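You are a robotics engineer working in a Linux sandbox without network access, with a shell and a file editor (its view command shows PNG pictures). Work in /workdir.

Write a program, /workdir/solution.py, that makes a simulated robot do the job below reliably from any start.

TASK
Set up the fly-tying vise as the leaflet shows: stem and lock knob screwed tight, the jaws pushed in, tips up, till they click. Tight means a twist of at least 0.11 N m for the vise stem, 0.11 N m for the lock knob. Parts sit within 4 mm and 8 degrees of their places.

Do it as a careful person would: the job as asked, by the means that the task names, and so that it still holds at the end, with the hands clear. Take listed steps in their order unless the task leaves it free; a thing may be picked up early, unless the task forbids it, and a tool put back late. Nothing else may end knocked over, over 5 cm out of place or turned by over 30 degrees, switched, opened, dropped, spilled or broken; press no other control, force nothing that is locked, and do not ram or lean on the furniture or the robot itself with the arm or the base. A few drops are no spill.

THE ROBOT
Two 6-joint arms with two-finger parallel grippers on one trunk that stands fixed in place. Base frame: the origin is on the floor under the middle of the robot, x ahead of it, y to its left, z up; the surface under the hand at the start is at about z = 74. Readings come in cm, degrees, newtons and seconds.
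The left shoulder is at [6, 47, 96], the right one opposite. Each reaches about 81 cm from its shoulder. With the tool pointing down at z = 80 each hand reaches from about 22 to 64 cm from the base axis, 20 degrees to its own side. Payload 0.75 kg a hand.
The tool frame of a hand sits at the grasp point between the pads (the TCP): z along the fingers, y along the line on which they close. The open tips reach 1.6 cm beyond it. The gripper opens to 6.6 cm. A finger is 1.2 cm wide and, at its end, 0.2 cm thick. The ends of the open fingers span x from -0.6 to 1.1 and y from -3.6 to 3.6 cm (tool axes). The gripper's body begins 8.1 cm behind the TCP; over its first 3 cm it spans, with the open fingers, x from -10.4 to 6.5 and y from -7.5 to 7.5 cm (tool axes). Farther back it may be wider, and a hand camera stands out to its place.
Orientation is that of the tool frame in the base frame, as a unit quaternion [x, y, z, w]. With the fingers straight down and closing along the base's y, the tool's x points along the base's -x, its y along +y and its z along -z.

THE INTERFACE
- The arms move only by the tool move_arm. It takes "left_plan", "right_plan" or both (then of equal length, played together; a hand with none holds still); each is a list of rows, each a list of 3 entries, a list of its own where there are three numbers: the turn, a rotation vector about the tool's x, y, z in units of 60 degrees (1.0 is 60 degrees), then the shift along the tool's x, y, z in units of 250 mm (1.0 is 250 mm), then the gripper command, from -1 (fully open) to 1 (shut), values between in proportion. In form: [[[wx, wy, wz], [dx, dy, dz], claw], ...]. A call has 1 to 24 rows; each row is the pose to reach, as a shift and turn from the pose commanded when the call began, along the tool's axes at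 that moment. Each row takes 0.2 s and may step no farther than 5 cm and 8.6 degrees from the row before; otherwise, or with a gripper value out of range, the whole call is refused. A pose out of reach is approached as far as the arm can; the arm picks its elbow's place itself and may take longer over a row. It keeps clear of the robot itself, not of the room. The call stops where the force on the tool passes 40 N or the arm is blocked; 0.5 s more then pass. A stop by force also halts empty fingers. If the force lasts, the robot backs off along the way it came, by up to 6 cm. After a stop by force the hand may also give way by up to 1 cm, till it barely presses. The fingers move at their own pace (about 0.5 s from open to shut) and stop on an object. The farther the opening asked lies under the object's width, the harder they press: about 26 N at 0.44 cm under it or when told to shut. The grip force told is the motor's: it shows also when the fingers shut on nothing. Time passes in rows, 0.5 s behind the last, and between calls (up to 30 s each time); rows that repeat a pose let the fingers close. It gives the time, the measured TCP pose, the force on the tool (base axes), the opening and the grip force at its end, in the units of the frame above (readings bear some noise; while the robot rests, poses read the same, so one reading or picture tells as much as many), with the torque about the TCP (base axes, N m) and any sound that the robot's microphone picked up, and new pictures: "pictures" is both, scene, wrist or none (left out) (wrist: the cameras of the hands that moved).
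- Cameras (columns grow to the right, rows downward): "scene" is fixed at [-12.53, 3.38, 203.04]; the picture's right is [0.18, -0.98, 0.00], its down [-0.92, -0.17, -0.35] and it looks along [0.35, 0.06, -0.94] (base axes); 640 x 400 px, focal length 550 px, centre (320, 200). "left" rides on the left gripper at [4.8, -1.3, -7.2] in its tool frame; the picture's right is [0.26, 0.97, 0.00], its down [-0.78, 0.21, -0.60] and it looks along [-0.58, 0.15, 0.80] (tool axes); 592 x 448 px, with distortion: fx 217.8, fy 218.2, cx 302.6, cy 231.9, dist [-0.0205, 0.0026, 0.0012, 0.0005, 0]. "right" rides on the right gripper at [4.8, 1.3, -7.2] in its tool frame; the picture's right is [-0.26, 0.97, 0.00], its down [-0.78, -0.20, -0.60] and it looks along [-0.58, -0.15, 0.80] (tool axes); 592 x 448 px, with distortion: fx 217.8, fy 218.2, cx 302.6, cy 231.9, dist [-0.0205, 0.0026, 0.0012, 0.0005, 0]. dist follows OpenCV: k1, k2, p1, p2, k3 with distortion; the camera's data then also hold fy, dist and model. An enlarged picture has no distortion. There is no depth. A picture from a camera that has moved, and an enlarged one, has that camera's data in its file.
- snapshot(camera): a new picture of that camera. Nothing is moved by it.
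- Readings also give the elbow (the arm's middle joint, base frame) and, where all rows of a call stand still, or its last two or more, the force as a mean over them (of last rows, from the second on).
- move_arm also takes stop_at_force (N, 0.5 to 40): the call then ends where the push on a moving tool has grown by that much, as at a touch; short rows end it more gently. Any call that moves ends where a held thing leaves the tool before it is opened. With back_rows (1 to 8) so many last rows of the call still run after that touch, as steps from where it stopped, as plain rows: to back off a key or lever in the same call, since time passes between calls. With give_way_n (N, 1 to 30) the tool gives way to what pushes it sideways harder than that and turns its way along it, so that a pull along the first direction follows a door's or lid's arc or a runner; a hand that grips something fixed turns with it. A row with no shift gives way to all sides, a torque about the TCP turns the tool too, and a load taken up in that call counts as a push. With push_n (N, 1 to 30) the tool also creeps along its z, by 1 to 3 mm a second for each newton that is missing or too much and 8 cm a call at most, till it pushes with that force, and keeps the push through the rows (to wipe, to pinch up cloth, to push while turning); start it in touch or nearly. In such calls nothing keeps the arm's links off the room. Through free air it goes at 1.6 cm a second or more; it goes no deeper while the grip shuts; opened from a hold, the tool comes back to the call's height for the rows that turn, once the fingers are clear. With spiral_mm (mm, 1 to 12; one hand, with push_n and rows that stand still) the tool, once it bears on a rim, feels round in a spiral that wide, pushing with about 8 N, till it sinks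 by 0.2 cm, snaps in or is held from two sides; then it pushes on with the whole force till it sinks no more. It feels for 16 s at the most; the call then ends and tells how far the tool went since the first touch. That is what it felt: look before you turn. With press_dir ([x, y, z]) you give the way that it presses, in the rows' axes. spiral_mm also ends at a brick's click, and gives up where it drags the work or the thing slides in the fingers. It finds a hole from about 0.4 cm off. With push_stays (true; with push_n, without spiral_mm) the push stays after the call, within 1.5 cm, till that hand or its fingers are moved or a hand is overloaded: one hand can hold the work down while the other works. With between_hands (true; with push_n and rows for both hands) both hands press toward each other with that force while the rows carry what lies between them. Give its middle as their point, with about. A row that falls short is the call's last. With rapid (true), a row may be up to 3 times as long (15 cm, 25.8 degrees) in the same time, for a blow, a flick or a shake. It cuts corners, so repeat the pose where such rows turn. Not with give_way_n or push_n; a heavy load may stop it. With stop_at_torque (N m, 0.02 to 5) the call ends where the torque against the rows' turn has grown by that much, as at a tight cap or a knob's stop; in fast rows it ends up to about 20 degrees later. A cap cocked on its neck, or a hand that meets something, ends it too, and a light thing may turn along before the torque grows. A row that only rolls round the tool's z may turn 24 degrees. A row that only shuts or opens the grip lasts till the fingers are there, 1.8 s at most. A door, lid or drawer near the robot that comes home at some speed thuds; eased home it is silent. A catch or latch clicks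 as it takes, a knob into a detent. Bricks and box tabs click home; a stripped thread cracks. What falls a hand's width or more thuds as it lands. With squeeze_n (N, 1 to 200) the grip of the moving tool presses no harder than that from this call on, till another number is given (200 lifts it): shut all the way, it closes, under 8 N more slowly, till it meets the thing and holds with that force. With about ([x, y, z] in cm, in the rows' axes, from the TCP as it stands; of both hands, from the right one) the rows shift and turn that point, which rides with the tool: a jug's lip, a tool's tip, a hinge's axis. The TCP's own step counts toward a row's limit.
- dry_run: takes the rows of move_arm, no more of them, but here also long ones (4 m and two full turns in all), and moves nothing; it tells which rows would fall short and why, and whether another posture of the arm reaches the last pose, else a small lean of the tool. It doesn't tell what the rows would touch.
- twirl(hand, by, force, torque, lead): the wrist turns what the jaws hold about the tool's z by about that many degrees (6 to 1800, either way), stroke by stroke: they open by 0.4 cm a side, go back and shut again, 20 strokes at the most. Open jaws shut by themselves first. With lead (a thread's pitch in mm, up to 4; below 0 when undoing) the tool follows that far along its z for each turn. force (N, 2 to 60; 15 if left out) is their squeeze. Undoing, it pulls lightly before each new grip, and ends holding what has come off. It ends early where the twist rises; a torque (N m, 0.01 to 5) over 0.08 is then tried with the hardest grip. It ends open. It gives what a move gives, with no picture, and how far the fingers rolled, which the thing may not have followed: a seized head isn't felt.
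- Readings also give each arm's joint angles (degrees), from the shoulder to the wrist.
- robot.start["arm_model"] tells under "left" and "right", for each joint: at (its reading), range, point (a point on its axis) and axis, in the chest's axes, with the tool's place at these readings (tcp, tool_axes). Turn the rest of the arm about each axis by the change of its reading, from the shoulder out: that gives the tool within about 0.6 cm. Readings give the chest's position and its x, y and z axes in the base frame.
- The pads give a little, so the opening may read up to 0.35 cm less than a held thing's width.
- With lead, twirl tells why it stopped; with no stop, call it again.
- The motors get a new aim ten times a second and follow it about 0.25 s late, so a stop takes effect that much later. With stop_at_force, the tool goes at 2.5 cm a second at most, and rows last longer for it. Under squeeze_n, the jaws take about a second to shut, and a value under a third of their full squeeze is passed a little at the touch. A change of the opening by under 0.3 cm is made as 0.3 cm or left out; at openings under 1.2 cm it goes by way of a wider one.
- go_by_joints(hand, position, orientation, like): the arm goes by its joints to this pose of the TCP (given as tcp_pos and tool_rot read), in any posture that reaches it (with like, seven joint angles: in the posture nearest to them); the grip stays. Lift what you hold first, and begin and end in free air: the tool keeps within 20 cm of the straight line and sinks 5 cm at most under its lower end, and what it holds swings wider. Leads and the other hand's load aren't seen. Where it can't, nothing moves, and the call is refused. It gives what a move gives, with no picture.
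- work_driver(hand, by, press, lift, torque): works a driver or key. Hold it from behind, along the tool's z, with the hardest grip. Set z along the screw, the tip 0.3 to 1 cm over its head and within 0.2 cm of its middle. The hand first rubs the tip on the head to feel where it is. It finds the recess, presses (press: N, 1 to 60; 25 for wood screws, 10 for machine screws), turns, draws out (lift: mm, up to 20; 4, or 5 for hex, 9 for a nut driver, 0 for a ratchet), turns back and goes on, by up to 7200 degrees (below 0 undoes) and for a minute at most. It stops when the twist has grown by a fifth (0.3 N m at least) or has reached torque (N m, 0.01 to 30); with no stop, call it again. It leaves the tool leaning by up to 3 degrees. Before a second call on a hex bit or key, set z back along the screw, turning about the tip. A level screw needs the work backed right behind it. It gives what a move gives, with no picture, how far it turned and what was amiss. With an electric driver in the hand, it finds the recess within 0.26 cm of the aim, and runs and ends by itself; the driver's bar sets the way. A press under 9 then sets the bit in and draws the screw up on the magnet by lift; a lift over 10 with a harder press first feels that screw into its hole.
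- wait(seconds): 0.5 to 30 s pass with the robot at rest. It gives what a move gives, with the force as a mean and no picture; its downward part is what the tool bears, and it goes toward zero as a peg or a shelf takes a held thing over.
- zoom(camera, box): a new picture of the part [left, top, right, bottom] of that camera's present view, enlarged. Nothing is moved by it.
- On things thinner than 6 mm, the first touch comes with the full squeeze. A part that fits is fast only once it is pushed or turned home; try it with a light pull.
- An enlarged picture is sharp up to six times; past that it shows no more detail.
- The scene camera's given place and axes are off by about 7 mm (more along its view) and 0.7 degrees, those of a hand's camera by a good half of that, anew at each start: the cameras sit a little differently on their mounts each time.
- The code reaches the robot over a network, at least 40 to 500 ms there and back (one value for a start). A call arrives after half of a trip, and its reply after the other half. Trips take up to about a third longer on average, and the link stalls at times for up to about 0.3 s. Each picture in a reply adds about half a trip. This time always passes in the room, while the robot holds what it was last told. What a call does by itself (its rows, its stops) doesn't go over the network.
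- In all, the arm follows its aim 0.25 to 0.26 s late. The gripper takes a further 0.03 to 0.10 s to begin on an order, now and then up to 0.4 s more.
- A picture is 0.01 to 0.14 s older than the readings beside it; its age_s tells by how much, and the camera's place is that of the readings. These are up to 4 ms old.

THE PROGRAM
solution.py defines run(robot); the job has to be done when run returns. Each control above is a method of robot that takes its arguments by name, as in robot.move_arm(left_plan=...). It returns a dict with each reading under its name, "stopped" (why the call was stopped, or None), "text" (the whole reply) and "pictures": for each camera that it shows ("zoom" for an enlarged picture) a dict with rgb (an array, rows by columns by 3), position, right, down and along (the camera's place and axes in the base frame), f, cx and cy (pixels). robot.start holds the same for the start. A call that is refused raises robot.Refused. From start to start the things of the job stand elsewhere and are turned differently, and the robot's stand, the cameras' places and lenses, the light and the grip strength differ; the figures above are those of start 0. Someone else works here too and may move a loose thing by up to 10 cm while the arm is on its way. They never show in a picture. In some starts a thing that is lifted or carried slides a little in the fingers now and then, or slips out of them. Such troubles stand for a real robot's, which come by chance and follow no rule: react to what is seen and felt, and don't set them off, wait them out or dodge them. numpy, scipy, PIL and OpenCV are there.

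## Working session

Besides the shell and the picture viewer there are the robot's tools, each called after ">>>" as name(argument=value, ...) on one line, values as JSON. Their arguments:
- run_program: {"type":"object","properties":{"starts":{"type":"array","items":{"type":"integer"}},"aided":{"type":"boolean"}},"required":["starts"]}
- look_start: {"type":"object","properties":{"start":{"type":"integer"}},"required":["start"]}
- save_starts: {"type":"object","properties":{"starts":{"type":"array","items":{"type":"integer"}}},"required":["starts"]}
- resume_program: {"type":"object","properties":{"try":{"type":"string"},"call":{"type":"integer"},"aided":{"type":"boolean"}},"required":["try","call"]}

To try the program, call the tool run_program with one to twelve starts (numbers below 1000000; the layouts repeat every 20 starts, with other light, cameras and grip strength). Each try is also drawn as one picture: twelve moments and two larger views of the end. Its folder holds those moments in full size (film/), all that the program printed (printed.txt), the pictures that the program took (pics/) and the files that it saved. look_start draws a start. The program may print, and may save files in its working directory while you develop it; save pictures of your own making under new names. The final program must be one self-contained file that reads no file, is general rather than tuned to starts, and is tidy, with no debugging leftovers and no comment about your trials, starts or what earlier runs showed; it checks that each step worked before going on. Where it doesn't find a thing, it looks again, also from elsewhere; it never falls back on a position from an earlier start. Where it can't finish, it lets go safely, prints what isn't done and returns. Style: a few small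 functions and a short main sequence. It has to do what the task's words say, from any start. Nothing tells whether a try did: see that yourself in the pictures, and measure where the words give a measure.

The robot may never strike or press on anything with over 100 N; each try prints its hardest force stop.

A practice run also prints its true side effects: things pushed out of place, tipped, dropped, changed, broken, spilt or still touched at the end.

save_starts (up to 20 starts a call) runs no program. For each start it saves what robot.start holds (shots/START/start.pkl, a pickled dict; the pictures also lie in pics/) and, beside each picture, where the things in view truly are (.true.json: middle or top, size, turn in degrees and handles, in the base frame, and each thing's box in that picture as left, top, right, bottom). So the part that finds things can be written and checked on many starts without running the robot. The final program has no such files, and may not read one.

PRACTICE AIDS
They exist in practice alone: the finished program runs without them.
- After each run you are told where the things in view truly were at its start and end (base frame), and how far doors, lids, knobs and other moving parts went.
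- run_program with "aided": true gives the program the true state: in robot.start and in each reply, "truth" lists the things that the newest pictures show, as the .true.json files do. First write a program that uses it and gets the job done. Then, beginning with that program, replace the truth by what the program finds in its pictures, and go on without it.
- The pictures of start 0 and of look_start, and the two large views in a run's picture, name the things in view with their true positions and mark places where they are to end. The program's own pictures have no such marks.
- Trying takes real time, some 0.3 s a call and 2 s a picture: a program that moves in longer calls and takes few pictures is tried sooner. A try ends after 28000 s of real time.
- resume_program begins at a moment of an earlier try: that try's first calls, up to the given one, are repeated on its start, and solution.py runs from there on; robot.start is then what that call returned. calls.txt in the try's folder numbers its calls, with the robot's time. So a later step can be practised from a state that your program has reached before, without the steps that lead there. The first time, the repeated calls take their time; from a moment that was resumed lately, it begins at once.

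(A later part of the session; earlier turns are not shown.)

View /workdir/runs/050_start217/film.png

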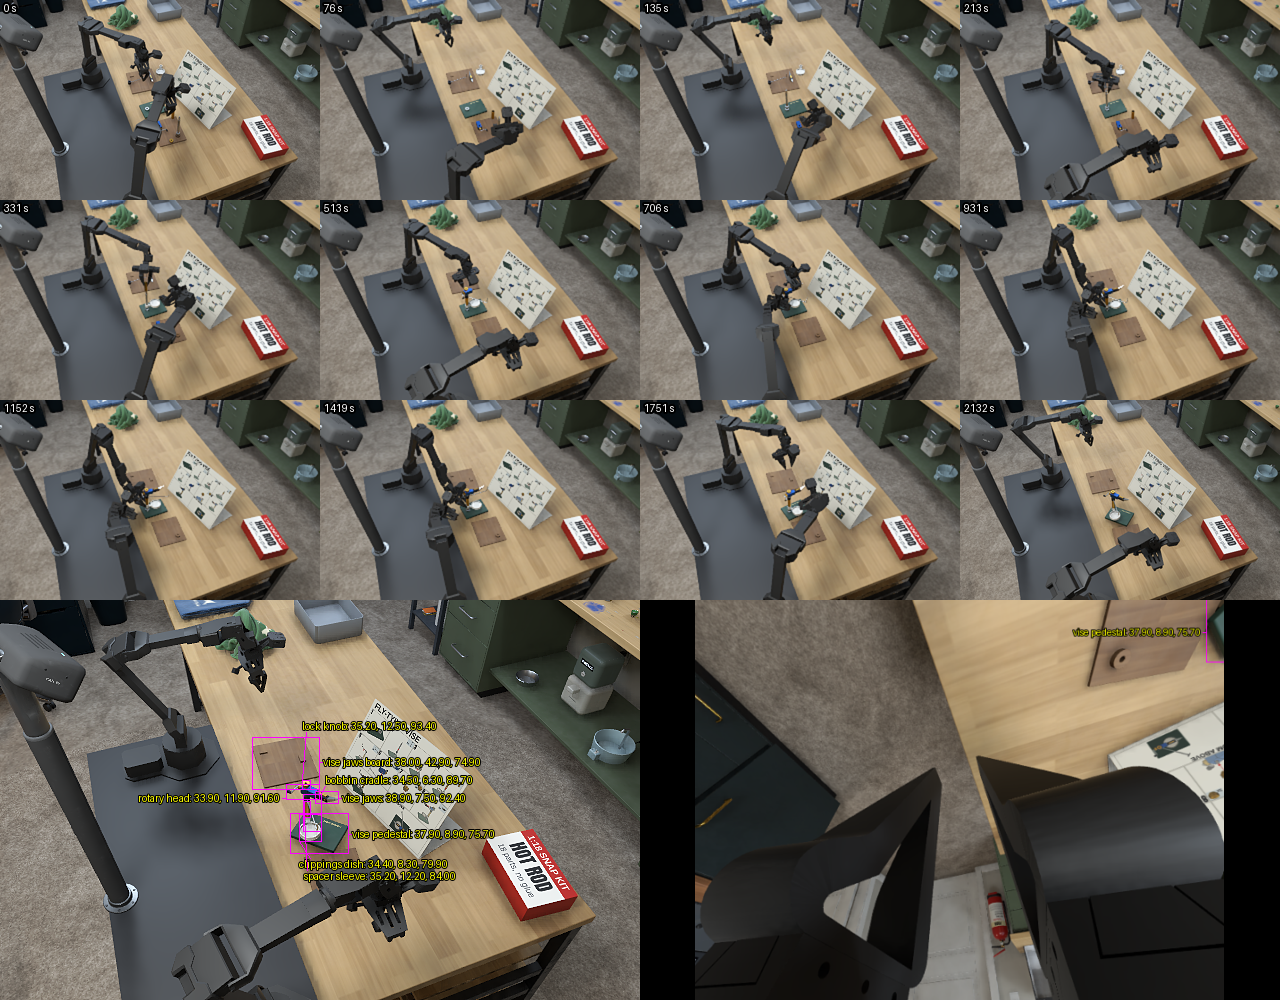

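```bash
cd /workdir && ls runs/050_start217/film; ls runs/050_start217/pics | grep png | tr '\n' ' ' | head -c 7000; echo; cat sheet.py; awk '$2>560 && $4=="zoom"' runs/050_start217/calls.txt | awk '{printf "%s:%d ", $1,$2}' | head -c 4000
```

```text
00_0s.png
01_76s.png
02_135s.png
03_213s.png
04_331s.png
05_513s.png
06_706s.png
07_931s.png
08_1152s.png
09_1419s.png
10_1751s.png
11_2132s.png
000_left.png 000_right.png 000_scene.png 003_zoom.png 006_zoom.png 008_zoom.png 010_zoom.png 014_zoom.png 016_zoom.png 019_zoom.png 021_zoom.png 025_zoom.png 027_zoom.png 030_zoom.png 032_zoom.png 036_zoom.png 038_zoom.png 040_zoom.png 043_zoom.png 045_zoom.png 048_zoom.png 054_zoom.png 057_zoom.png 069_zoom.png 072_zoom.png 074_zoom.png 077_zoom.png 078_zoom.png 080_zoom.png 081_zoom.png 084_zoom.png 085_zoom.png 092_zoom.png 097_zoom.png 099_zoom.png 1002_zoom.png 1003_zoom.png 1005_zoom.png 1006_zoom.png 1008_zoom.png 1009_zoom.png 1011_zoom.png 1012_zoom.png 1016_zoom.png 1017_zoom.png 1021_zoom.png 1023_zoom.png 1029_zoom.png 1030_zoom.png 1032_zoom.png 1033_zoom.png 1035_zoom.png 1036_zoom.png 1038_zoom.png 1039_zoom.png 1043_zoom.png 1044_zoom.png 1048_zoom.png 1050_zoom.png 1056_zoom.png 1057_zoom.png 1059_zoom.png 1060_zoom.png 1062_zoom.png 1063_zoom.png 1065_zoom.png 1066_zoom.png 1070_zoom.png 1071_zoom.png 1075_zoom.png 1077_zoom.png 1083_zoom.png 1084_zoom.png 1086_zoom.png 1087_zoom.png 1089_zoom.png 1090_zoom.png 1092_zoom.png 1093_zoom.png 1097_zoom.png 1098_zoom.png 1102_zoom.png 1103_zoom.png 1105_zoom.png 1112_zoom.png 1113_zoom.png 1116_zoom.png 1117_zoom.png 1123_zoom.png 1124_zoom.png 1130_zoom.png 1131_zoom.png 1136_zoom.png 1137_zoom.png 1142_zoom.png 1143_zoom.png 1148_zoom.png 1149_zoom.png 1154_zoom.png 1155_zoom.png 1160_zoom.png 1161_zoom.png 1166_zoom.png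 1167_zoom.png 1172_zoom.png 1173_zoom.png 1178_zoom.png 1180_zoom.png 1187_zoom.png 1188_zoom.png 1190_zoom.png 1191_zoom.png 1193_zoom.png 1194_zoom.png 1196_zoom.png 1197_zoom.png 1200_zoom.png 1201_zoom.png 1214_zoom.png 1215_zoom.png 1219_zoom.png 1220_zoom.png 1224_zoom.png 1225_zoom.png 1228_zoom.png 1230_zoom.png 1234_zoom.png 1237_zoom.png 1239_zoom.png 1241_zoom.png 1243_zoom.png 1246_zoom.png 1248_zoom.png 1250_zoom.png 1252_zoom.png 1255_zoom.png 1260_zoom.png 1262_zoom.png 1267_zoom.png 1268_zoom.png 1270_zoom.png 1271_zoom.png 1274_zoom.png 1275_zoom.png 1280_zoom.png 1281_zoom.png 1287_zoom.png 1289_zoom.png 1294_zoom.png 1295_zoom.png 1298_zoom.png 1299_zoom.png 1303_zoom.png 1305_zoom.png 1306_zoom.png 1311_zoom.png 1312_zoom.png 1314_zoom.png 1315_zoom.png 1318_zoom.png 1319_zoom.png 1325_zoom.png 1326_zoom.png 167_zoom.png 171_zoom.png 172_zoom.png 176_zoom.png 179_zoom.png 183_zoom.png 185_zoom.png 188_zoom.png 189_zoom.png 191_zoom.png 192_zoom.png 194_zoom.png 195_zoom.png 203_zoom.png 204_zoom.png 208_zoom.png 209_zoom.png 213_zoom.png 215_zoom.png 220_zoom.png 222_zoom.png 224_zoom.png 225_zoom.png 227_zoom.png 228_zoom.png 231_zoom.png 232_zoom.png 239_zoom.png 240_zoom.png 244_zoom.png 245_zoom.png 249_zoom.png 251_zoom.png 256_zoom.png 258_zoom.png 260_zoom.png 261_zoom.png 263_zoom.png 264_zoom.png 267_zoom.png 268_zoom.png 274_zoom.png 275_zoom.png 278_zoom.png 279_zoom.png 284_zoom.png 286_zoom.png 290_zoom.png 292_zoom.png 294_zoom.png 295_zoom.png 298_zoom.png 299_zoom.png 301_zoom.png 302_zoom.png 307_zoom.png 308_zoom.png 311_zoom.png 312_zoom.png 318_zoom.png 320_zoom.png 324_zoom.png 327_zoom.png 329_zoom.png 330_zoom.png 332_zoom.png 333_zoom.png 336_zoom.png 337_zoom.png 339_zoom.png 340_zoom.png 347_zoom.png 351_zoom.png 355_zoom.png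 432_zoom.png 435_zoom.png 436_zoom.png 441_zoom.png 443_zoom.png 447_zoom.png 449_zoom.png 451_zoom.png 452_zoom.png 454_zoom.png 455_zoom.png 457_zoom.png 458_zoom.png 460_zoom.png 461_zoom.png 464_zoom.png 465_zoom.png 467_zoom.png 468_zoom.png 472_zoom.png 474_zoom.png 510_zoom.png 515_zoom.png 518_zoom.png 536_zoom.png 539_zoom.png 540_zoom.png 544_zoom.png 545_zoom.png 550_zoom.png 551_zoom.png 553_zoom.png 558_zoom.png 559_zoom.png 561_zoom.png 562_zoom.png 564_zoom.png 565_zoom.png 568_zoom.png 569_zoom.png 575_zoom.png 577_zoom.png 582_zoom.png 583_zoom.png 585_zoom.png 586_zoom.png 588_zoom.png 589_zoom.png 591_zoom.png 592_zoom.png 596_zoom.png 597_zoom.png 601_zoom.png 604_zoom.png 609_zoom.png 610_zoom.png 613_zoom.png 614_zoom.png 618_zoom.png 620_zoom.png 625_zoom.png 626_zoom.png 628_zoom.png 629_zoom.png 632_zoom.png 633_zoom.png 635_zoom.png 636_zoom.png 640_zoom.png 641_zoom.png 646_zoom.png 648_zoom.png 653_zoom.png 654_zoom.png 656_zoom.png 657_zoom.png 659_zoom.png 660_zoom.png 662_zoom.png 663_zoom.png 668_zoom.png 669_zoom.png 673_zoom.png 675_zoom.png 680_zoom.png 681_zoom.png 683_zoom.png 684_zoom.png 686_zoom.png 687_zoom.png 689_zoom.png 690_zoom.png 694_zoom.png 695_zoom.png 700_zoom.png 702_zoom.png 707_zoom.png 708_zoom.png 710_zoom.png 711_zoom.png 713_zoom.png 714_zoom.png 716_zoom.png 717_zoom.png 721_zoom.png 722_zoom.png 726_zoom.png 728_zoom.png 734_zoom.png 735_zoom.png 737_zoom.png 738_zoom.png 740_zoom.png 741_zoom.png 743_zoom.png 744_zoom.png 748_zoom.png 749_zoom.png 754_zoom.png 756_zoom.png 761_zoom.png 762_zoom.png 764_zoom.png 765_zoom.png 768_zoom.png 769_zoom.png 771_zoom.png 772_zoom.png 776_zoom.png 777_zoom.png 781_zoom.png 783_zoom.png 788_zoom.png 789_zoom.png 791_zoom.png 792_zoom.png 794_zoom.png 795_zoom.png 797_zoom.png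 798_zoom.png 802_zoom.png 803_zoom.png 808_zoom.png 810_zoom.png 815_zoom.png 816_zoom.png 818_zoom.png 819_zoom.png 821_zoom.png 822_zoom.png 824_zoom.png 825_zoom.png 829_zoom.png 830_zoom.png 834_zoom.png 836_zoom.png 841_zoom.png 842_zoom.png 845_zoom.png 846_zoom.png 848_zoom.png 849_zoom.png 851_zoom.png 852_zoom.png 856_zoom.png 857_zoom.png 861_zoom.png 863_zoom.png 869_zoom.png 870_zoom.png 872_zoom.png 873_zoom.png 875_zoom.png 876_zoom.png 878_zoom.png 879_zoom.png 883_zoom.png 884_zoom.png 889_zoom.png 891_zoom.png 896_zoom.png 897_zoom.png 899_zoom.png 900_zoom.png 902_zoom.png 903_zoom.png 905_zoom.png 906_zoom.png 910_zoom.png 911_zoom.png 915_zoom.png 917_zoom.png 922_zoom.png 923_zoom.png 925_zoom.png 926_zoom.png 929_zoom.png 930_zoom.png 932_zoom.png 933_zoom.png 937_zoom.png 938_zoom.png 942_zoom.png 944_zoom.png 949_zoom.png 950_zoom.png 952_zoom.png 953_zoom.png 955_zoom.png 956_zoom.png 958_zoom.png 959_zoom.png 963_zoom.png 964_zoom.png 968_zoom.png 970_zoom.png 976_zoom.png 977_zoom.png 979_zoom.png 980_zoom.png 982_zoom.png 983_zoom.png 985_zoom.png 986_zoom.png 990_zoom.png 991_zoom.png 995_zoom.png 997_zoom.png 
import sys,glob
from PIL import Image, ImageDraw
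def sheet(fs,out,cols=3,scale=1.0):
    ims=[Image.open(f).convert('RGB') for f in fs]
    w=int(max(i.width for i in ims)*scale); h=int(max(i.height for i in ims)*scale)
    rows=(len(ims)+cols-1)//cols
    S=Image.new('RGB',(w*min(cols,len(ims)),h*rows))
    for k,(i,f) in enumerate(zip(ims,fs)):
        i=i.resize((int(i.width*scale),int(i.height*scale)),Image.LANCZOS)
        ImageDraw.Draw(i).text((3,3),f.split('/')[-1],fill=(255,0,255))
        S.paste(i,((k%cols)*w,(k//cols)*h))
    S.save(out)
if __name__=='__main__':
    sheet(sys.argv[4:],sys.argv[1],int(sys.argv[2]),float(sys.argv[3]))
389:623 392:629 393:631 397:639 399:641 403:645 405:648 407:653 408:655 410:657 411:658 413:662 414:662 416:666 417:666 419:669 420:670 422:673 423:673 427:687 429:689 464:737 468:745 471:749 489:765 492:772 493:773 497:783 498:784 502:795 503:796 505:798 510:807 511:808 513:811 514:812 516:815 517:816 520:820 521:821 526:841 528:843 533:852 534:853 536:857 537:858 539:860 540:861 542:863 543:864 547:870 548:871 552:880 554:882 559:892 560:893 563:896 564:897 568:907 570:909 575:922 576:923 578:927 579:928 581:931 582:932 584:934 585:935 589:940 590:941 595:952 597:954 602:964 603:965 605:968 606:969 608:972 609:973 611:976 612:977 616:982 617:982 621:1001 623:1003 628:1013 629:1014 631:1017 632:1018 634:1020 635:1022 637:1024 638:1025 642:1030 643:1031 647:1041 649:1043 654:1056 655:1057 657:1060 658:1061 660:1064 661:1065 663:1067 664:1068 668:1073 669:1074 673:1085 675:1087 680:1100 681:1102 683:1105 684:1106 686:1108 687:1110 689:1112 690:1113 694:1118 695:1119 700:1131 702:1133 707:1147 708:1148 710:1151 711:1152 713:1154 714:1155 716:1157 717:1158 721:1163 722:1164 726:1175 728:1177 733:1190 734:1191 736:1194 737:1195 739:1198 740:1199 742:1202 743:1202 747:1207 748:1208 752:1219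 754:1221 759:1235 760:1236 762:1240 763:1240 765:1243 766:1244 768:1246 769:1247 773:1252 774:1253 778:1262 780:1264 785:1278 786:1279 788:1282 789:1283 791:1285 792:1286 794:1288 795:1289 799:1294 800:1295 804:1305 806:1307 812:1322 813:1323 815:1326 816:1327 818:1330 819:1331 821:1333 822:1334 826:1339 827:1340 831:1351 833:1353 838:1367 839:1368 841:1371 842:1372 844:1375 845:1376 847:1378 848:1379 852:1384 853:1385 857:1395 859:1397 864:1411 865:1412 867:1415 868:1416 870:1418 871:1419 873:1422 874:1423 878:1428 879:1429 883:1438 885:1441 890:1452 891:1453 893:1456 894:1457 896:1459 897:1460 899:1463 900:1464 904:1469 905:1470 909:1480 911:1482 916:1497 917:1498 919:1501 920:1502 922:1504 923:1505 925:1507 926:1508 930:1513 931:1515 935:1525 937:1527 942:1541 943:1542 945:1545 946:1546 948:1549 949:1550 951:1552 952:1553 956:1558 957:1559 961:1569 963:1572 968:1585 969:1586 971:1589 972:1591 974:1593 975:1594 977:1596 978:1597 982:1603 983:1604 987:1613 989:1615 995:1630 996:1631 998:1634 999:1636 1001:1638 1002:1639 1004:1641 1005:1642 1009:1647 1010:1648 1014:1658 1016:1660 1021:1673 1022:1675 1024:1678 1025:1679 1027:1681 1028:1682 1030:1684 1031:1685 1035:1690 1036:1691 1040:1701 1041:1702 1043:1704 1050:1718 1051:1719 1054:1723 1055:1724 1061:1739 1062:1740 1067:1751 1068:1752 1073:1763 1074:1763 1079:1774 1080:1775 1085:1786 1086:1787 1091:1798 1092:1798 1097:1810 1098:1810 1103:1821 1104:1822 1109:1833 1110:1834 1114:1846 1116:1849 1123:1864 1124:1866 1126:1870 1127:1871 1129:1874 1130:1876 1132:1879 1133:1880 1136:1885 1137:1887 1150:1914 1151:1915 1155:1923 1156:1924 1160:1934 1161:1934 1164:1941 1166:1942 1169:1949 1172:1959 1174:1960 1176:1962 1178:1964 1181:1967 1183:1969 1185:1970 1187:1972 1190:1975 1195:1995 1197:1997 1202:2008 1203:2009 1205:2012 1206:2014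 1209:2018 1210:2019 1215:2034 1216:2035 1221:2052 1223:2054 1228:2063 1229:2065 1232:2069 1233:2070 1237:2080 1239:2082 1240:2083 1245:2092 1246:2093 1248:2096 1249:2098 1252:2101 1253:2103 1259:2118 1260:2119 
```

```bash
cd /workdir && cat src/arm.py src/plan.py
```

```text
# ---------------------------------------------------------------- moving and looking

PLAY, SAG = np.array([0.3, 0.72, 0.48, 0.22, 0.15, 0.22]), np.array([0, 1.3, 0.9, 0, 0, 0])
STIFFNESS, SIDEWAYS = np.array([1.3, 3.5, 4.0, 0.8, 1.4, 0.5]), np.array([True, False, False, True, False, True])
PARKED, OPEN, SPREAD, BUMP = np.array([10.0, -25, 110, 0, 85, 10]), 6.6, 1.6, 16


def read_pose(reply, side):
    return frame(reply[side + "_tcp_pos"], Rotation.from_quat(reply[side + "_tool_rot"]).as_matrix())


def camera_pose(data):
    return frame(data["position"], Rotation.from_matrix(np.c_[data["right"], data["down"], data["along"]]).as_matrix())


def pointing(azimuth, tilt):
    """The tool turned down and then tilted towards an azimuth, with its camera on the lower side."""
    return turn(Z, azimuth) @ turn(Y, 180 - tilt)


def densified(path, step):
    pieces = [np.linspace(a, b, int(np.abs(b - a).max() / step) + 2)[1:] for a, b in zip(path, path[1:])]
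    return np.vstack([path[0], *pieces])


def strides(poses):
    """The distances and angles from each pose to the next."""
    turns = Rotation.from_matrix(poses[:, :3, :3])
    return norm(np.diff(poses[:, :3, 3], axis=0), axis=1), np.degrees((turns[:-1].inv() * turns[1:]).magnitude())


def room_among(things, side, poses, points, most):
    """How near a hand's forearm and some points that ride on it come to the things, and the thin things to its body."""
    forearms = forearm(side, joint_angles(side, np.array(poses)))
    axes = [apply(pose, np.linspace(0 * Z, FOREARM * Z, 11)) for pose in forearms]
    most = clearance(np.vstack(axes), things.values(), most + 4) - 4
    most = clearance(np.vstack([apply(pose, points) for pose in poses]), things.values(), most)
    for pose, solids in [things[thin] for thin in ("stem", "cradle") if thin in things]:
        most = clearance(apply(pose, cloud(solids)), [(hand, HAND_BODY) for hand in poses], most + 0.4) - 0.4
    return most


class Arm:
    """One arm. Poses given to it are true ones: its errors, sag and friction are made up for."""

    def __init__(self, robot, world, side):
        self.robot, self.world, self.side, self.lens = robot, world, side, robot.start["pictures"][side]
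        self.mount = inv(read_pose(robot.start, side)) @ camera_pose(self.lens)
        self.lag, self.claw, self.width, self.wood, self.other, self.latest = np.zeros(6), -1.0, 0, None, None, None
        world.add_hand(side, self.mount)
        self.read(robot.start)
        self.aim = self.command_for(self.joints, self.lag)

    @property
    def pose(self):
        return self.world.pose(self.side)

    def read(self, reply):
        joints = np.delete(reply[self.side + "_joint angles"], 2)
        self.joints = sharpened(self.side, joints, read_pose(reply, self.side))
        self.gap, self.force = reply[self.side + "_finger_gap"], np.array(reply[self.side + "_contact_force"])
        self.world.hand_read(self.side, self.joints, self.gap)

    def command_for(self, joints, lag):
        return joints + lag - SAG * leverage(self.side, joints)

    def joints_for(self, poses):
        true = joint_angles(self.side, poses)
        return true - self.world.joint_errors(self.side, true - self.world.joint_errors(self.side, true))

    def rows(self, commands):
        steps = inv(hand_pose(self.side, self.aim)) @ hand_pose(self.side, commands)
        turns = Rotation.from_matrix(steps[:, :3, :3]).as_rotvec(degrees=True)
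        return [[(t / 60).tolist(), (s / 25).tolist(), self.claw] for t, s in zip(turns, steps[:, :3, 3])]

    def play(self, commands, turn_limit=8, **options):
        """Sends joint commands, one a row. A first step that is too long for a row is halved."""
        if np.any(np.ravel(strides(hand_pose(self.side, np.array([self.aim, commands[0]])))) > [4.7, turn_limit]):
            self.play((self.aim + commands[:1]) / 2)
        try:
            reply = self.robot.move_arm(**{self.side + "_plan": self.rows(commands)}, pictures="none", **options)
        except self.robot.Refused as refusal:
            raise Trouble(f"a move was refused: {refusal}") from None
        self.read(reply)
        self.world.hear(reply["text"])
        self.aim = np.copy(self.joints if reply["stopped"] or "out of reach" in reply["text"] else commands[-1])
        if reply["stopped"]:
            raise Trouble(f"the {self.side} arm was stopped: {reply['stopped']}")
        return reply

    def rest(self):
        """Takes it that the hand hangs free, so that what it is off its command is friction and sag alone."""
        self.lag = np.clip((self.aim - self.command_for(self.joints, 0) + self.lag) / 2, -PLAY, PLAY)
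        self.aim = self.command_for(self.joints, self.lag)

    def leads(self, path):
        """How far the command has to lead each joint along a path to overcome its friction."""
        lags = [self.lag]
        for move in np.diff(path, axis=0):
            lags.append(np.clip(lags[-1] + 8 * move, -PLAY, PLAY))
        self.lag = lags[-1]
        return np.array(lags)

    def commands(self, path, speed):
        """Joint commands along a path, one a row."""
        path = densified(path, 0.2)
        commands = densified(np.vstack([self.aim, self.command_for(path, self.leads(path))]), 0.3)
        cm, degrees = strides(hand_pose(self.side, commands))
        effort = np.cumsum(np.maximum(cm / (speed / 5), degrees / min(7.5, speed)))
        return commands[1:][np.searchsorted(effort, np.linspace(0, effort[-1], int(effort[-1]) + 2)[1:])]

    def follow(self, path, speed=21, touching=False):
        commands = self.commands(path, speed)
        for part in np.array_split(commands, len(commands) // 24 + 1):
            self.play(part)
        if not touching:
            self.rest()

    def straight(self, start, goal):
        """The postures along a straight line near the present pose."""
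        twist = offset(start, goal)
        shares = np.linspace(0, 1, int(norm(twist * np.repeat([1, 20], 3))) + 2)
        return self.joints_for(np.array([nudge(start, s * twist - self.world.value[self.side]) for s in shares]))

    def slide(self, goal, speed=8, start=None):
        """Moves straight to a pose. With a start, the hand is in touch and its command goes on from there."""
        path = self.straight(self.pose if start is None else start, goal)
        if np.abs(np.diff(path, axis=0)).max() > 40:
            raise Trouble("the wrist is at the end of its travel")
        return self.follow(path, speed, touching=start is not None)

    def lean(self, forces):
        """How far the commands have to lead the soft joints for the hand to push with these forces."""
        here, *others = neighbours(self.side, self.joints)
        return np.dot(forces, np.transpose([(other - here)[:3, 3] for other in others])) / np.radians(10) / STIFFNESS

    def creep(self, poses, shakes, forces=0 * Z):
        """Goes through near poses, one a row, while a shake frees the joints that set the hand sideways of friction."""
        path = self.joints_for(np.array([nudge(pose, -self.world.value[self.side]) for pose in poses]))
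        lags = self.leads(np.vstack([self.joints, path]))[1:]
        onward = np.clip(12 * np.diff(path, axis=0, prepend=path[:1]), -1, 1)
        lags[:, SIDEWAYS] = (PLAY * (onward + (shakes * np.resize([1, -1], len(path)))[:, None]))[:, SIDEWAYS]
        self.lag = lags[-1]
        return self.play(self.command_for(path, lags) + self.lean(forces))

    def settle(self, goal, within=0.15):
        """Brings the free hand to a near pose as exactly as it can."""
        for tries in range(7):
            miss = distance(self.pose, goal)
            if norm(self.force) > BUMP:
                return self.ease()
            if miss > 1.2:
                self.slide(goal)
            elif miss > within + 0.04 * tries:
                self.creep([goal] * 7, np.r_[np.linspace(2.6, 0.7, 6), 0])
                self.rest()

    def roll(self, degrees):
        """Turns the hand about its own axis by the last joint alone. Gives the twist then felt about the upright."""
        turns = np.linspace(0, degrees, int(abs(degrees) / 23) + 2)[1:]
        return self.play(self.aim + np.outer(turns, np.eye(6)[5] * HANDED[self.side]), 24)[self.side + "_wrist_torque"][2]

    def relax(self):
        """Sets the command midway in the joints' friction, so that the hand stays put when it is jolted."""
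        self.lag = np.zeros(6)
        self.play(self.command_for(self.joints, self.lag)[None])

    def bearable(self, force, reach):
        """A force cut down so that the command leads the hand by no more than reach; else it would count as blocked."""
        here, ahead = hand_pose(self.side, self.joints + np.outer([0, 1], self.lean(force)))[:, :3, 3]
        return force * reach / max(norm(ahead - here), reach)

    def ease(self):
        """Gives way until the hand no longer pushes on anything."""
        self.play(self.aim[None])
        for _ in range(8):
            if norm(self.force) > 7:
                self.play((self.aim + self.lean(4 * unit(self.force)))[None])
        self.rest()

    def set_gap(self, gap, squeeze=200):
        self.claw = float(np.clip(1 - 2 * gap / OPEN, -1, 1))
        self.play(self.aim[None], squeeze_n=squeeze)

    def open_for(self, width):
        self.width = width
        self.set_gap(width + SPREAD)

    def holds(self):
        return -0.55 < self.gap - self.width < 0.3

    def clearance(self, path, most=3.0):
        """How near the hand, its load and the forearm come to anything along a path of postures."""
        world, load = self.world, self.world.riders(self.side)
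        points = np.vstack([hand_cloud(round(self.gap, 1))]
                           + [apply(inv(self.pose) @ world.pose(name), cloud(SHAPES[name])) for name in load])
        poses = hand_pose(self.side, path + world.joint_errors(self.side, path))
        return room_among(world.obstacles([self.side, *load]), self.side, poses, points, most)

    def backed_off(self, joints):
        """A posture, and those in which the hand is drawn back from there along its fingers."""
        pose = hand_pose(self.side, joints)
        backs = joint_angles(self.side, pose @ np.array([shift(z=-back) for back in (4, 8, 13)]))
        return [joints] + [back for back in backs if strain(back) < np.inf and np.abs(back - joints).max() < 60]

    def route(self, goal):
        """A way to a posture that backs off, lifts and draws in the arm as far as is needed, and the room it has.

        Only close to its ends may it be as tight as they are."""
        tightest, routes = min(2.5, self.clearance(np.array([self.joints, goal])) - 0.3), []
        wanted = max(tightest, 1.2)
        lifts = (0, 0), (6, 0), (12, 0), (14, 10), (22, 5), (30, 20), (42, 20), (55, 35)
        legs = np.array(list(itertools.product(self.backed_off(self.joints), self.backed_off(goal))))
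        for (start, end), (lift, fold) in itertools.product(sorted(legs, key=lambda leg: norm(leg - legs[0])), lifts):
            ups = np.clip([start, end] + np.array([0, -lift, fold, 0, 0, 0]), LOWEST - 3, HIGHEST + 3)
            path = np.array([self.joints, start, *ups, end, goal])
            steps = densified(path, 2.5)
            midway = np.abs(steps[:, None] - [self.joints, goal]).max(2).min(1) > 8
            room = self.clearance(steps[~midway]) + wanted - tightest
            routes.append((self.clearance(steps[midway], room) if midway.any() else room, path))
            if routes[-1][0] >= wanted:
                break
        return max(routes, key=lambda route: route[0])

    def travel(self, pose_or_joints, detour=True):
        """Goes through free air by the joints."""
        goal = pose_or_joints if pose_or_joints.ndim == 1 else self.joints_for(pose_or_joints)
        if np.abs(self.joints - goal).max() < 1.5:
            return
        room, path = self.route(goal)
        log('route', self.side, '%.2f' % room, path[2] - path[1], path[1] - path[0]) if room < 1.2 else 0  #dev
        if room < 0:
            if not detour or goal is PARKED:
                raise Trouble(f"there is no free way for the {self.side} arm")
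            self.travel(PARKED)
            return self.travel(goal, False)
        for _ in range(3):
            self.follow(path, min(7 + 7 * room, 21))
            path = np.array([self.joints, goal])
            if np.abs(path[0] - goal).max() < 1.5:
                break
            if norm(self.force) > BUMP:
                raise Trouble(f"the {self.side} arm has run into something")

    def park(self):
        if not self.world.riders(self.side):
            self.travel(PARKED)

    def face(self, target, distance, tilts=(0, 15, 30, 45), azimuths=range(-90, 91, 15), dislike=None):
        """Points the camera at a spot from a handy direction. Tells whether there was one."""
        ways = list(itertools.product(tilts, azimuths))
        poses = np.array([frame(target) @ pointing(a, t) @ shift(1, 0, 7 - distance) for t, a in ways])
        joints = self.joints_for(poses)
        cost = strain(joints) + np.abs(joints - self.joints).max(1) / 300 + [tilts.index(t) / 6 for t, _ in ways]
        cost += [dislike(pose @ self.mount[:, 3]) for pose in poses] if dislike else 0
        for k in np.argsort(cost)[:min(25, np.isfinite(cost).sum())]:
            if self.clearance(joints[k][None]) > 2.5:
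                self.travel(joints[k])
                return True
        return False

    def picture(self, points):
        """A picture enlarged to just take in the points."""
        lens, seen = self.lens, apply(inv(self.world.pose(self.side + " camera")), points)
        size = np.array(lens["rgb"].shape[1::-1])
        pixels = np.clip([lens["cx"], lens["cy"]] + lens["f"] * seen[:, :2] / np.maximum(seen[:, 2:], 1), 0, size)
        half = size / 2 * np.clip((np.ptp(pixels, axis=0) / size).max(), 0.18, 1)
        middle = np.clip((pixels.min(0) + pixels.max(0)) / 2, half, size - half)
        box = np.r_[middle - half, middle + half].round().astype(int).tolist()
        data = self.robot.zoom(camera=self.side, box=box)["pictures"]["zoom"]
        self.joints = sharpened(self.side, self.joints, camera_pose(data) @ inv(self.mount))
        self.world.hand_read(self.side, self.joints, self.gap)
        first = self.wood is None
        self.wood = wood_colour(data["rgb"]) if first else self.wood
        self.latest = Picture(self.side, data, self.wood)
        if first:
            self.world.fit(self.latest, self.side)
        return self.latest

    def wide_picture(self):
        return self.picture(apply(self.pose, block((-1.5, 6), (-5, 5), (0, 1.6))))

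    def look(self, *names, at=None, margin=1.5):
        """Takes a picture of some things, or of a spot, and fits what shows. Gives those of the things that fitted."""
        world = self.world
        spots = np.vstack([apply(world.pose(name), CORNERS[name]) for name in names]) if at is None else at[None]
        picture = self.picture((spots[:, None] + margin * np.vstack([np.eye(3), -np.eye(3)])).reshape(-1, 3))
        fitted = {name for k, name in enumerate(names) if world.track(picture, name, names[:k])}
        for other in RESTS if at is None else ():
            if world.knows(other) and other not in (*names, "leaflet"):
                world.fit(picture, other, 0.3)
        return fitted
# ---------------------------------------------------------------- choosing grasps

# Where a part may be gripped: round about the z of this pose, or flat across its y. Some handles are makeshift ones.
Handle = collections.namedtuple("Handle", "pose width cost flat", defaults=(0, False))
MAKESHIFT = 1.5
HANDLES = {"pedestal": [Handle(shift(z=2.3), 2.76)], "dish": [Handle(shift(z=1), 2.2)],
           "knob": [Handle(shift(z=1), 2.38), Handle(shift(z=0.55), 2.38, MAKESHIFT)],
           "stem": [Handle(shift(z=4.5 + up), 1.2, 0.08 * up) for up in (0, 2, 4)],
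           "sleeve": [Handle(shift(z=5.5), 1.8), Handle(shift(z=4), 1.8, 0.16)],
           "cradle": [Handle(shift(z=1), 2.18),
                      *[Handle(shift(x, 0, 1.1) @ LYING, 0.34, MAKESHIFT + x / 20) for x in (3, 7)]],
           "head": [Handle(shift(0.3, 0, 1.1), 2.34, 0, True),
                    Handle(shift(2.4, 0, 1.1) @ ON_SIDE[0], 2.16, MAKESHIFT, True)],
           "jaws": [Handle(shift(3.9), 1.52, 0, True),
                    Handle(shift(3.9, 0, 0.23) @ ON_SIDE[0], 2.0, MAKESHIFT, True)]}
TILTS = [sign * tilt for tilt in (0, 12, 24, 34, 42, 50, 58, 66, 75, 90, 105, 120, 135, 150, 165) for sign in (1, -1)][1:]
# For each part, in the leaflet's order: where it is set on its host, the way it goes in, and for how far.
PLACES = {"stem": (shift(z=2.3) @ turn(Z, -1), -Z, 0.5), "dish": (shift(z=4.6), -Z, 14.8),
          "sleeve": (shift(z=6.6), -Z, 12.8), "cradle": (shift(z=13.1) @ turn(Z, -50), -Z, 6.3),
          "head": (shift(z=14.6), -Z, 3.0), "knob": (shift(z=2.8), -Z, 0.27), "jaws": (shift(1.58, 0, 1.1), -X, 2.0)}
HOSTS = {name: "pedestal" for name in PLACES} | {"head": "stem", "knob": "head", "jaws": "head"}
MATES = {name: "stem" for name in PLACES} | {"stem": "pedestal", "knob": "head", "jaws": "head"}
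PERIODS = {"stem": 90, "sleeve": 1, "knob": 1}
# The parts that turn freely on the stem, and by how many degrees they may be off.
SWIVELS = {"dish": 5.5, "cradle": 3.5}
# By how many degrees the stem, and all that is on it, is dragged along when the knob is tightened.
DRAG = 3


def seat(world, name):
    """A part's place. Until the knob is tight, the swivels are set ahead of theirs by as much as it will drag them."""
    return world.pose(HOSTS[name]) @ PLACES[name][0] @ turn(Z, DRAG * (name in SWIVELS and "knob" not in world.fastened))


def spun(pose, yaws=ANY_WAY):
    return products([pose], [turn(Z, yaw) for yaw in yaws])


@functools.cache
def grasps(name):
    """Tool poses in the part's frame, and what speaks against each."""
    poses, costs = [], []
    for handle in HANDLES[name]:
        ways = products(spun(handle.pose, (0, 180) if handle.flat else ANY_WAY), [pointing(0, t) for t in TILTS],
                        [shift(-0.2, 0, -depth) for depth in (0, 0.5, 0.9, 1.15)])
        on_rest = (ways[:, 2, 3] + (ways[:, 2, :3] @ HAND_CORNERS.T).min(1) < -0.58) & (handle is HANDLES["jaws"][0])
        poses.append(ways[~on_rest])
        costs.append((handle.cost + np.resize([0, 0.08, 0.2, 0.56], len(ways)) + 0.35 * (ways[:, 2, 0] > 0.3))[~on_rest])
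    return np.concatenate(poses), np.concatenate(costs)


def handle_at(name, grasp):
    return min(HANDLES[name], key=lambda h: norm(h.pose[:3, 3] - grasp[:3, 3]) + 3 * abs(h.pose[:3, 2] @ grasp[:3, 1]))


def effort(arm, starts, ends):
    """How awkward it is for an arm to slide from some tool poses to others; endless where it can't."""
    poses = np.array([starts, ends])
    lowest = poses[..., 2, 3] + (poses[..., 2, :3] @ HAND_CORNERS.T).min(-1) - arm.world.pose("table")[2, 3]
    joints = joint_angles(arm.side, poses) - arm.world.value[arm.side + " errors"][:6]
    able = ((lowest > 0.25) & (poses[..., 2, 2] < 0.2)).all(0) & (np.abs(joints[0] - joints[1]).max(-1) < 130)
    return np.where(able, strain(joints).max(0), np.inf)


def room_to_grip(arm, name, grasp, pose, entry, needed):
    """How freely the hand gets to and from a part at this pose, and holds it at the entry pose."""
    world, (held, width, *_), hand = arm.world, handle_at(name, grasp), pose @ grasp
    open_hand, limbs = hand_cloud(width + SPREAD), [solid for solid in SHAPES[name] if solid.gap(held[:3, 3]) > 0.95]
    room = min(clearance(apply(grasp, open_hand), [(np.eye(4), SHAPES[name])], 0.6) + 0.1,
               clearance(apply(grasp, hand_cloud(width)), [(np.eye(4), limbs)], 0.6) + 0.1,
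               *[clearance(limb.cloud, [(grasp, fingers(width))], 0.6) + 0.02 for limb in limbs if name == "cradle"])
    if name in SWIVELS and world.parent.get("head") == "pedestal":
        room = min(room, clearance(apply(hand, hand_cloud(width)), [(world.pose("head"), SHAPES["head"])]) - 0.4)
    others = world.obstacles([arm.side, name] + [arm.other.side] * (not world.riders(arm.other.side)))
    way_in = [hand @ shift(z=-back) for back in (2.5, 4.5, 7)]
    way_out = [entry @ grasp @ shift(z=-back) for back in (0, 3.5, 7)]
    for things, poses in (others, [hand]), (others, way_out), (others | {name: (pose, SHAPES[name])}, way_in):
        if room > needed:
            room = room_among(things, arm.side, poses, open_hand, room)
    return room


def choose(arm, name, start, goals, entries, goal_costs, needed=0.0):
    """The best way for an arm to bring a part to one of the goals, each by way of its entry pose.

    The part is taken at start, or is in the hand if that is None. Gives the cost, the grasp and the goal."""
    if start is None:
        options, costs, needed = inv(arm.world.value[name])[None], np.zeros(1), needed - 0.15
    else:
        options, costs = grasps(name)
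        costs = costs + 1.2 * effort(arm, start @ options @ shift(z=-7), start @ options)
    options, costs = options[costs < np.inf], costs[costs < np.inf]
    totals = costs + effort(arm, entries[:, None] @ options, goals[:, None] @ options) + np.reshape(goal_costs, (-1, 1))
    rooms, best = {}, (np.inf, None, None)

    def room(grasp, pose, entry):
        key = (np.round(pose @ grasp, 1) + 0).tobytes()
        if key not in rooms:
            rooms[key] = room_to_grip(arm, name, grasp, pose, entry, needed)
        return rooms[key]

    for g, k in zip(*np.divmod(np.argsort(totals, axis=None), max(len(options), 1))):
        if totals[g, k] >= best[0] or len(rooms) > (3000 if best[1] is None else 600):
            break
        least = 0.7
        if start is not None:
            least = room(options[k], start, shift(z=3 * (arm.world.parent[name] == "table")) @ start)
        least = min(least, room(options[k], goals[g], entries[g])) if least > needed else least
        cost = totals[g, k] + 0.7 - least + 12 * max(0, 0.25 - least)
        if least > needed and cost < best[0]:
            best = cost, options[k], goals[g]
    return best


def between(start, goal):
    """Like goals_for, for a thing that is slid from one pose to another."""
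    return goal[None], start[None], 0


def goals_for(world, name):
    """The poses in which a part may be let go on the vise, their entry poses, and what speaks against each."""
    (_, way, run), shorts = PLACES[name], np.array([0, 4, 6, 8] if name == "dish" else [0])
    places = spun(seat(world, name), range(0, 360, max(PERIODS.get(name, 360), 15)))
    goals, entries = [products(places, [frame(-way * short) for short in by]) for by in (shorts, 0 * shorts + run + 1)]
    return goals, entries, np.resize(0.6 * np.sqrt(shorts), len(goals))


def clear_spots(world, name, rest):
    """The poses in which a part, resting in a given way, would lie level and clear of other things; handy ones first."""
    others = world.obstacles([name, *HANDED, "table", "stem board", "jaws board"]).values()
    spots = np.array(list(itertools.product(range(30, 54, 3), range(-14, 30, 3), [0])))
    points, ways = apply(rest, cloud(SHAPES[name])), circle(1, 0, sides=8)
    foot = np.r_[points.mean(0)[:2], points[:, 2].min()]
    rim = points[(points @ ways.T).argmax(0)] - foot + ways
    for spot in spots[norm(spots - [35, 2, 0], axis=1).argsort()]:
        level, *steps = set(world.height_at(spot + np.vstack([rim, rim / 2])))
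        if not steps and clearance(points + spot + level * Z - foot, others, 4) > 3:
            yield frame(spot + level * Z - foot) @ rest


def spare_places(arms, name):
    """Clear places to lay a part down, each with how hard it is to bring it to the vise from there, like goals_for.

    The way on from a place may lead by a place in which the part rests in an earlier of its ways."""
    world, ways, places = arms[0].world, [goals_for(arms[0].world, name)], {}

    def onward(pose):
        for way in ways:
            cost = min(choose(arm, name, pose, *way)[0] for arm in arms)
            if cost < 9:
                return cost
        return np.random.uniform(9, 12)

    for rest in [rest for rest in RESTS[name][0][name == "stem":] if rest[2, 2] > -0.5 or world.pose(name)[2, 2] < -0.5]:
        known = {}
        for turned in products(spun(np.eye(4), range(0, 360, 45)), [rest]):
            for pose in itertools.islice(clear_spots(world, name, turned), 0, 5, 2):
                key = (np.round(pose[:, 2 * (name in ROUND):], 1) + 0).tobytes()
                known[key] = known.get(key) or onward(pose) + angle(pose[:3, 2], Z) / 60
                places[len(places)] = pose, known[key]
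        poses, costs = np.reshape([p for p, _ in places.values()], (-1, 4, 4)), np.array([c for _, c in places.values()])
        ways[1:] = [(poses, shift(z=3) @ poses, costs + 1)]
    return poses, shift(z=3) @ poses, costs
```

```bash
cd /workdir/runs/050_start217/pics && python3 /workdir/sheet.py /workdir/s1.jpg 5 0.5 515_zoom.png 518_zoom.png 536_zoom.png 539_zoom.png 540_zoom.png 544_zoom.png 545_zoom.png 550_zoom.png 551_zoom.png 553_zoom.png 558_zoom.png 559_zoom.png 561_zoom.png 562_zoom.png 564_zoom.png 565_zoom.png 568_zoom.png 569_zoom.png 575_zoom.png 577_zoom.png 582_zoom.png 583_zoom.png 585_zoom.png 586_zoom.png 588_zoom.png 589_zoom.png 591_zoom.png 592_zoom.png 596_zoom.png 597_zoom.png
```

```text
(no output)
```

View /workdir/s1.jpg

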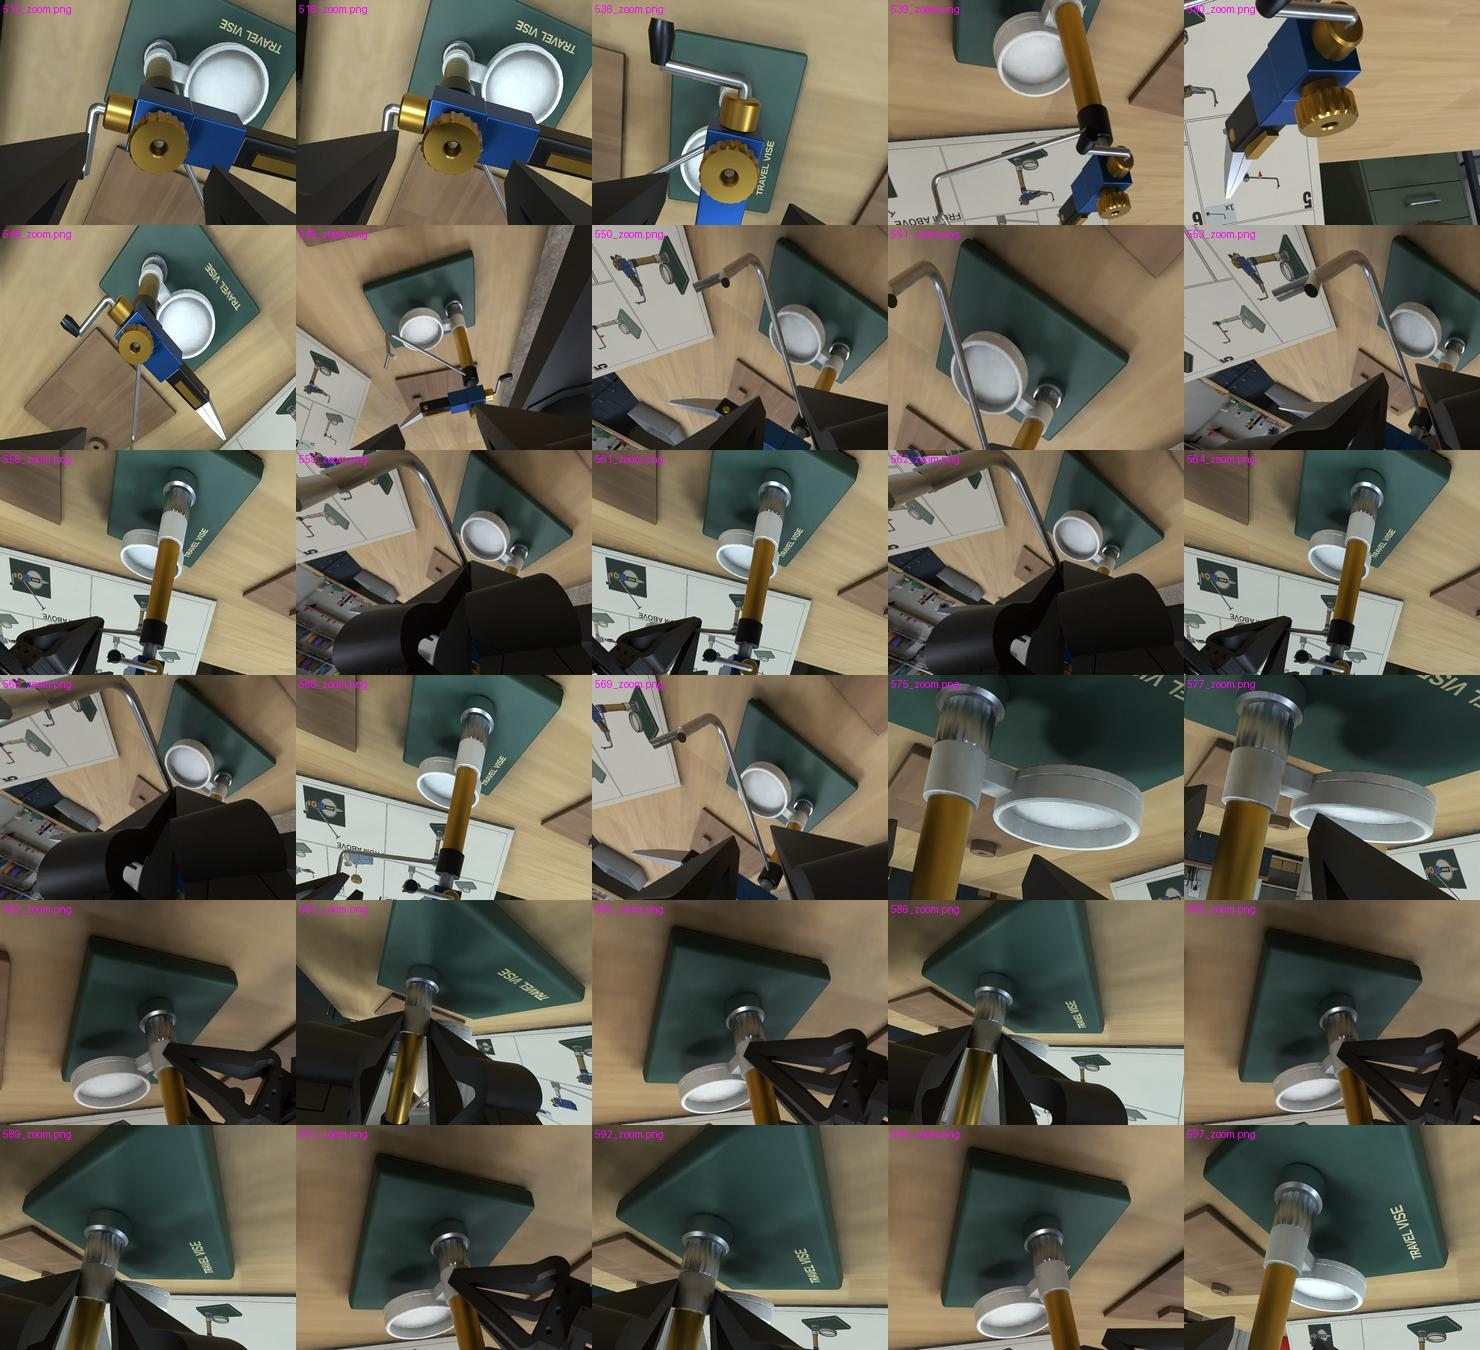

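```bash
cd /workdir/runs/050_start217/pics && python3 /workdir/sheet.py /workdir/s1.jpg 5 0.5 601_zoom.png 604_zoom.png 609_zoom.png 610_zoom.png 613_zoom.png 614_zoom.png 618_zoom.png 620_zoom.png 625_zoom.png 626_zoom.png 628_zoom.png 629_zoom.png 635_zoom.png 636_zoom.png 640_zoom.png 641_zoom.png 646_zoom.png 653_zoom.png 654_zoom.png 668_zoom.png 669_zoom.png 694_zoom.png 695_zoom.png 1097_zoom.png 1098_zoom.png 1112_zoom.png 1113_zoom.png 1267_zoom.png 1325_zoom.png 1326_zoom.png; cd ..; sed -n 496,570p calls.txt | tr '\n' ';'
```

```text
496 783.6 s move_arm;497 783.7 s zoom;498 784.1 s zoom;499 791.7 s move_arm;500 792.7 s move_arm;501 794.9 s move_arm;502 795.0 s zoom;503 796.3 s zoom;504 798.4 s move_arm;505 798.5 s zoom;506 800.9 s move_arm;507 801.9 s move_arm;508 803.7 s move_arm;509 807.0 s move_arm;510 807.1 s zoom;511 808.3 s zoom;512 811.2 s move_arm;513 811.3 s zoom;514 812.6 s zoom;515 815.5 s move_arm;516 815.5 s zoom;517 816.8 s zoom;518 819.0 s move_arm;519 820.3 s move_arm;520 820.4 s zoom;521 821.6 s zoom;522 829.2 s move_arm;523 830.5 s move_arm;524 836.7 s move_arm;525 841.4 s move_arm;526 841.5 s zoom;527 843.6 s move_arm;528 843.6 s zoom;529 845.7 s move_arm;530 846.7 s move_arm;531 848.5 s move_arm;532 852.4 s move_arm;533 852.5 s zoom;534 853.9 s zoom;535 857.2 s move_arm;536 857.2 s zoom;537 858.4 s zoom;538 860.5 s move_arm;539 860.6 s zoom;540 861.6 s zoom;541 863.8 s move_arm;542 863.9 s zoom;543 864.9 s zoom;544 867.3 s move_arm;545 868.3 s move_arm;546 869.9 s move_arm;547 870.0 s zoom;548 871.1 s zoom;549 877.2 s move_arm;550 878.0 s move_arm;551 880.5 s move_arm;552 880.6 s zoom;553 882.7 s move_arm;554 882.8 s zoom;555 884.7 s move_arm;556 886.1 s move_arm;557 888.1 s move_arm;558 892.1 s move_arm;559 892.1 s zoom;560 893.1 s zoom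;561 895.1 s move_arm;562 896.5 s move_arm;563 896.6 s zoom;564 897.9 s zoom;565 903.4 s move_arm;566 904.2 s move_arm;567 907.6 s move_arm;568 907.7 s zoom;569 909.5 s move_arm;570 909.6 s zoom;
```

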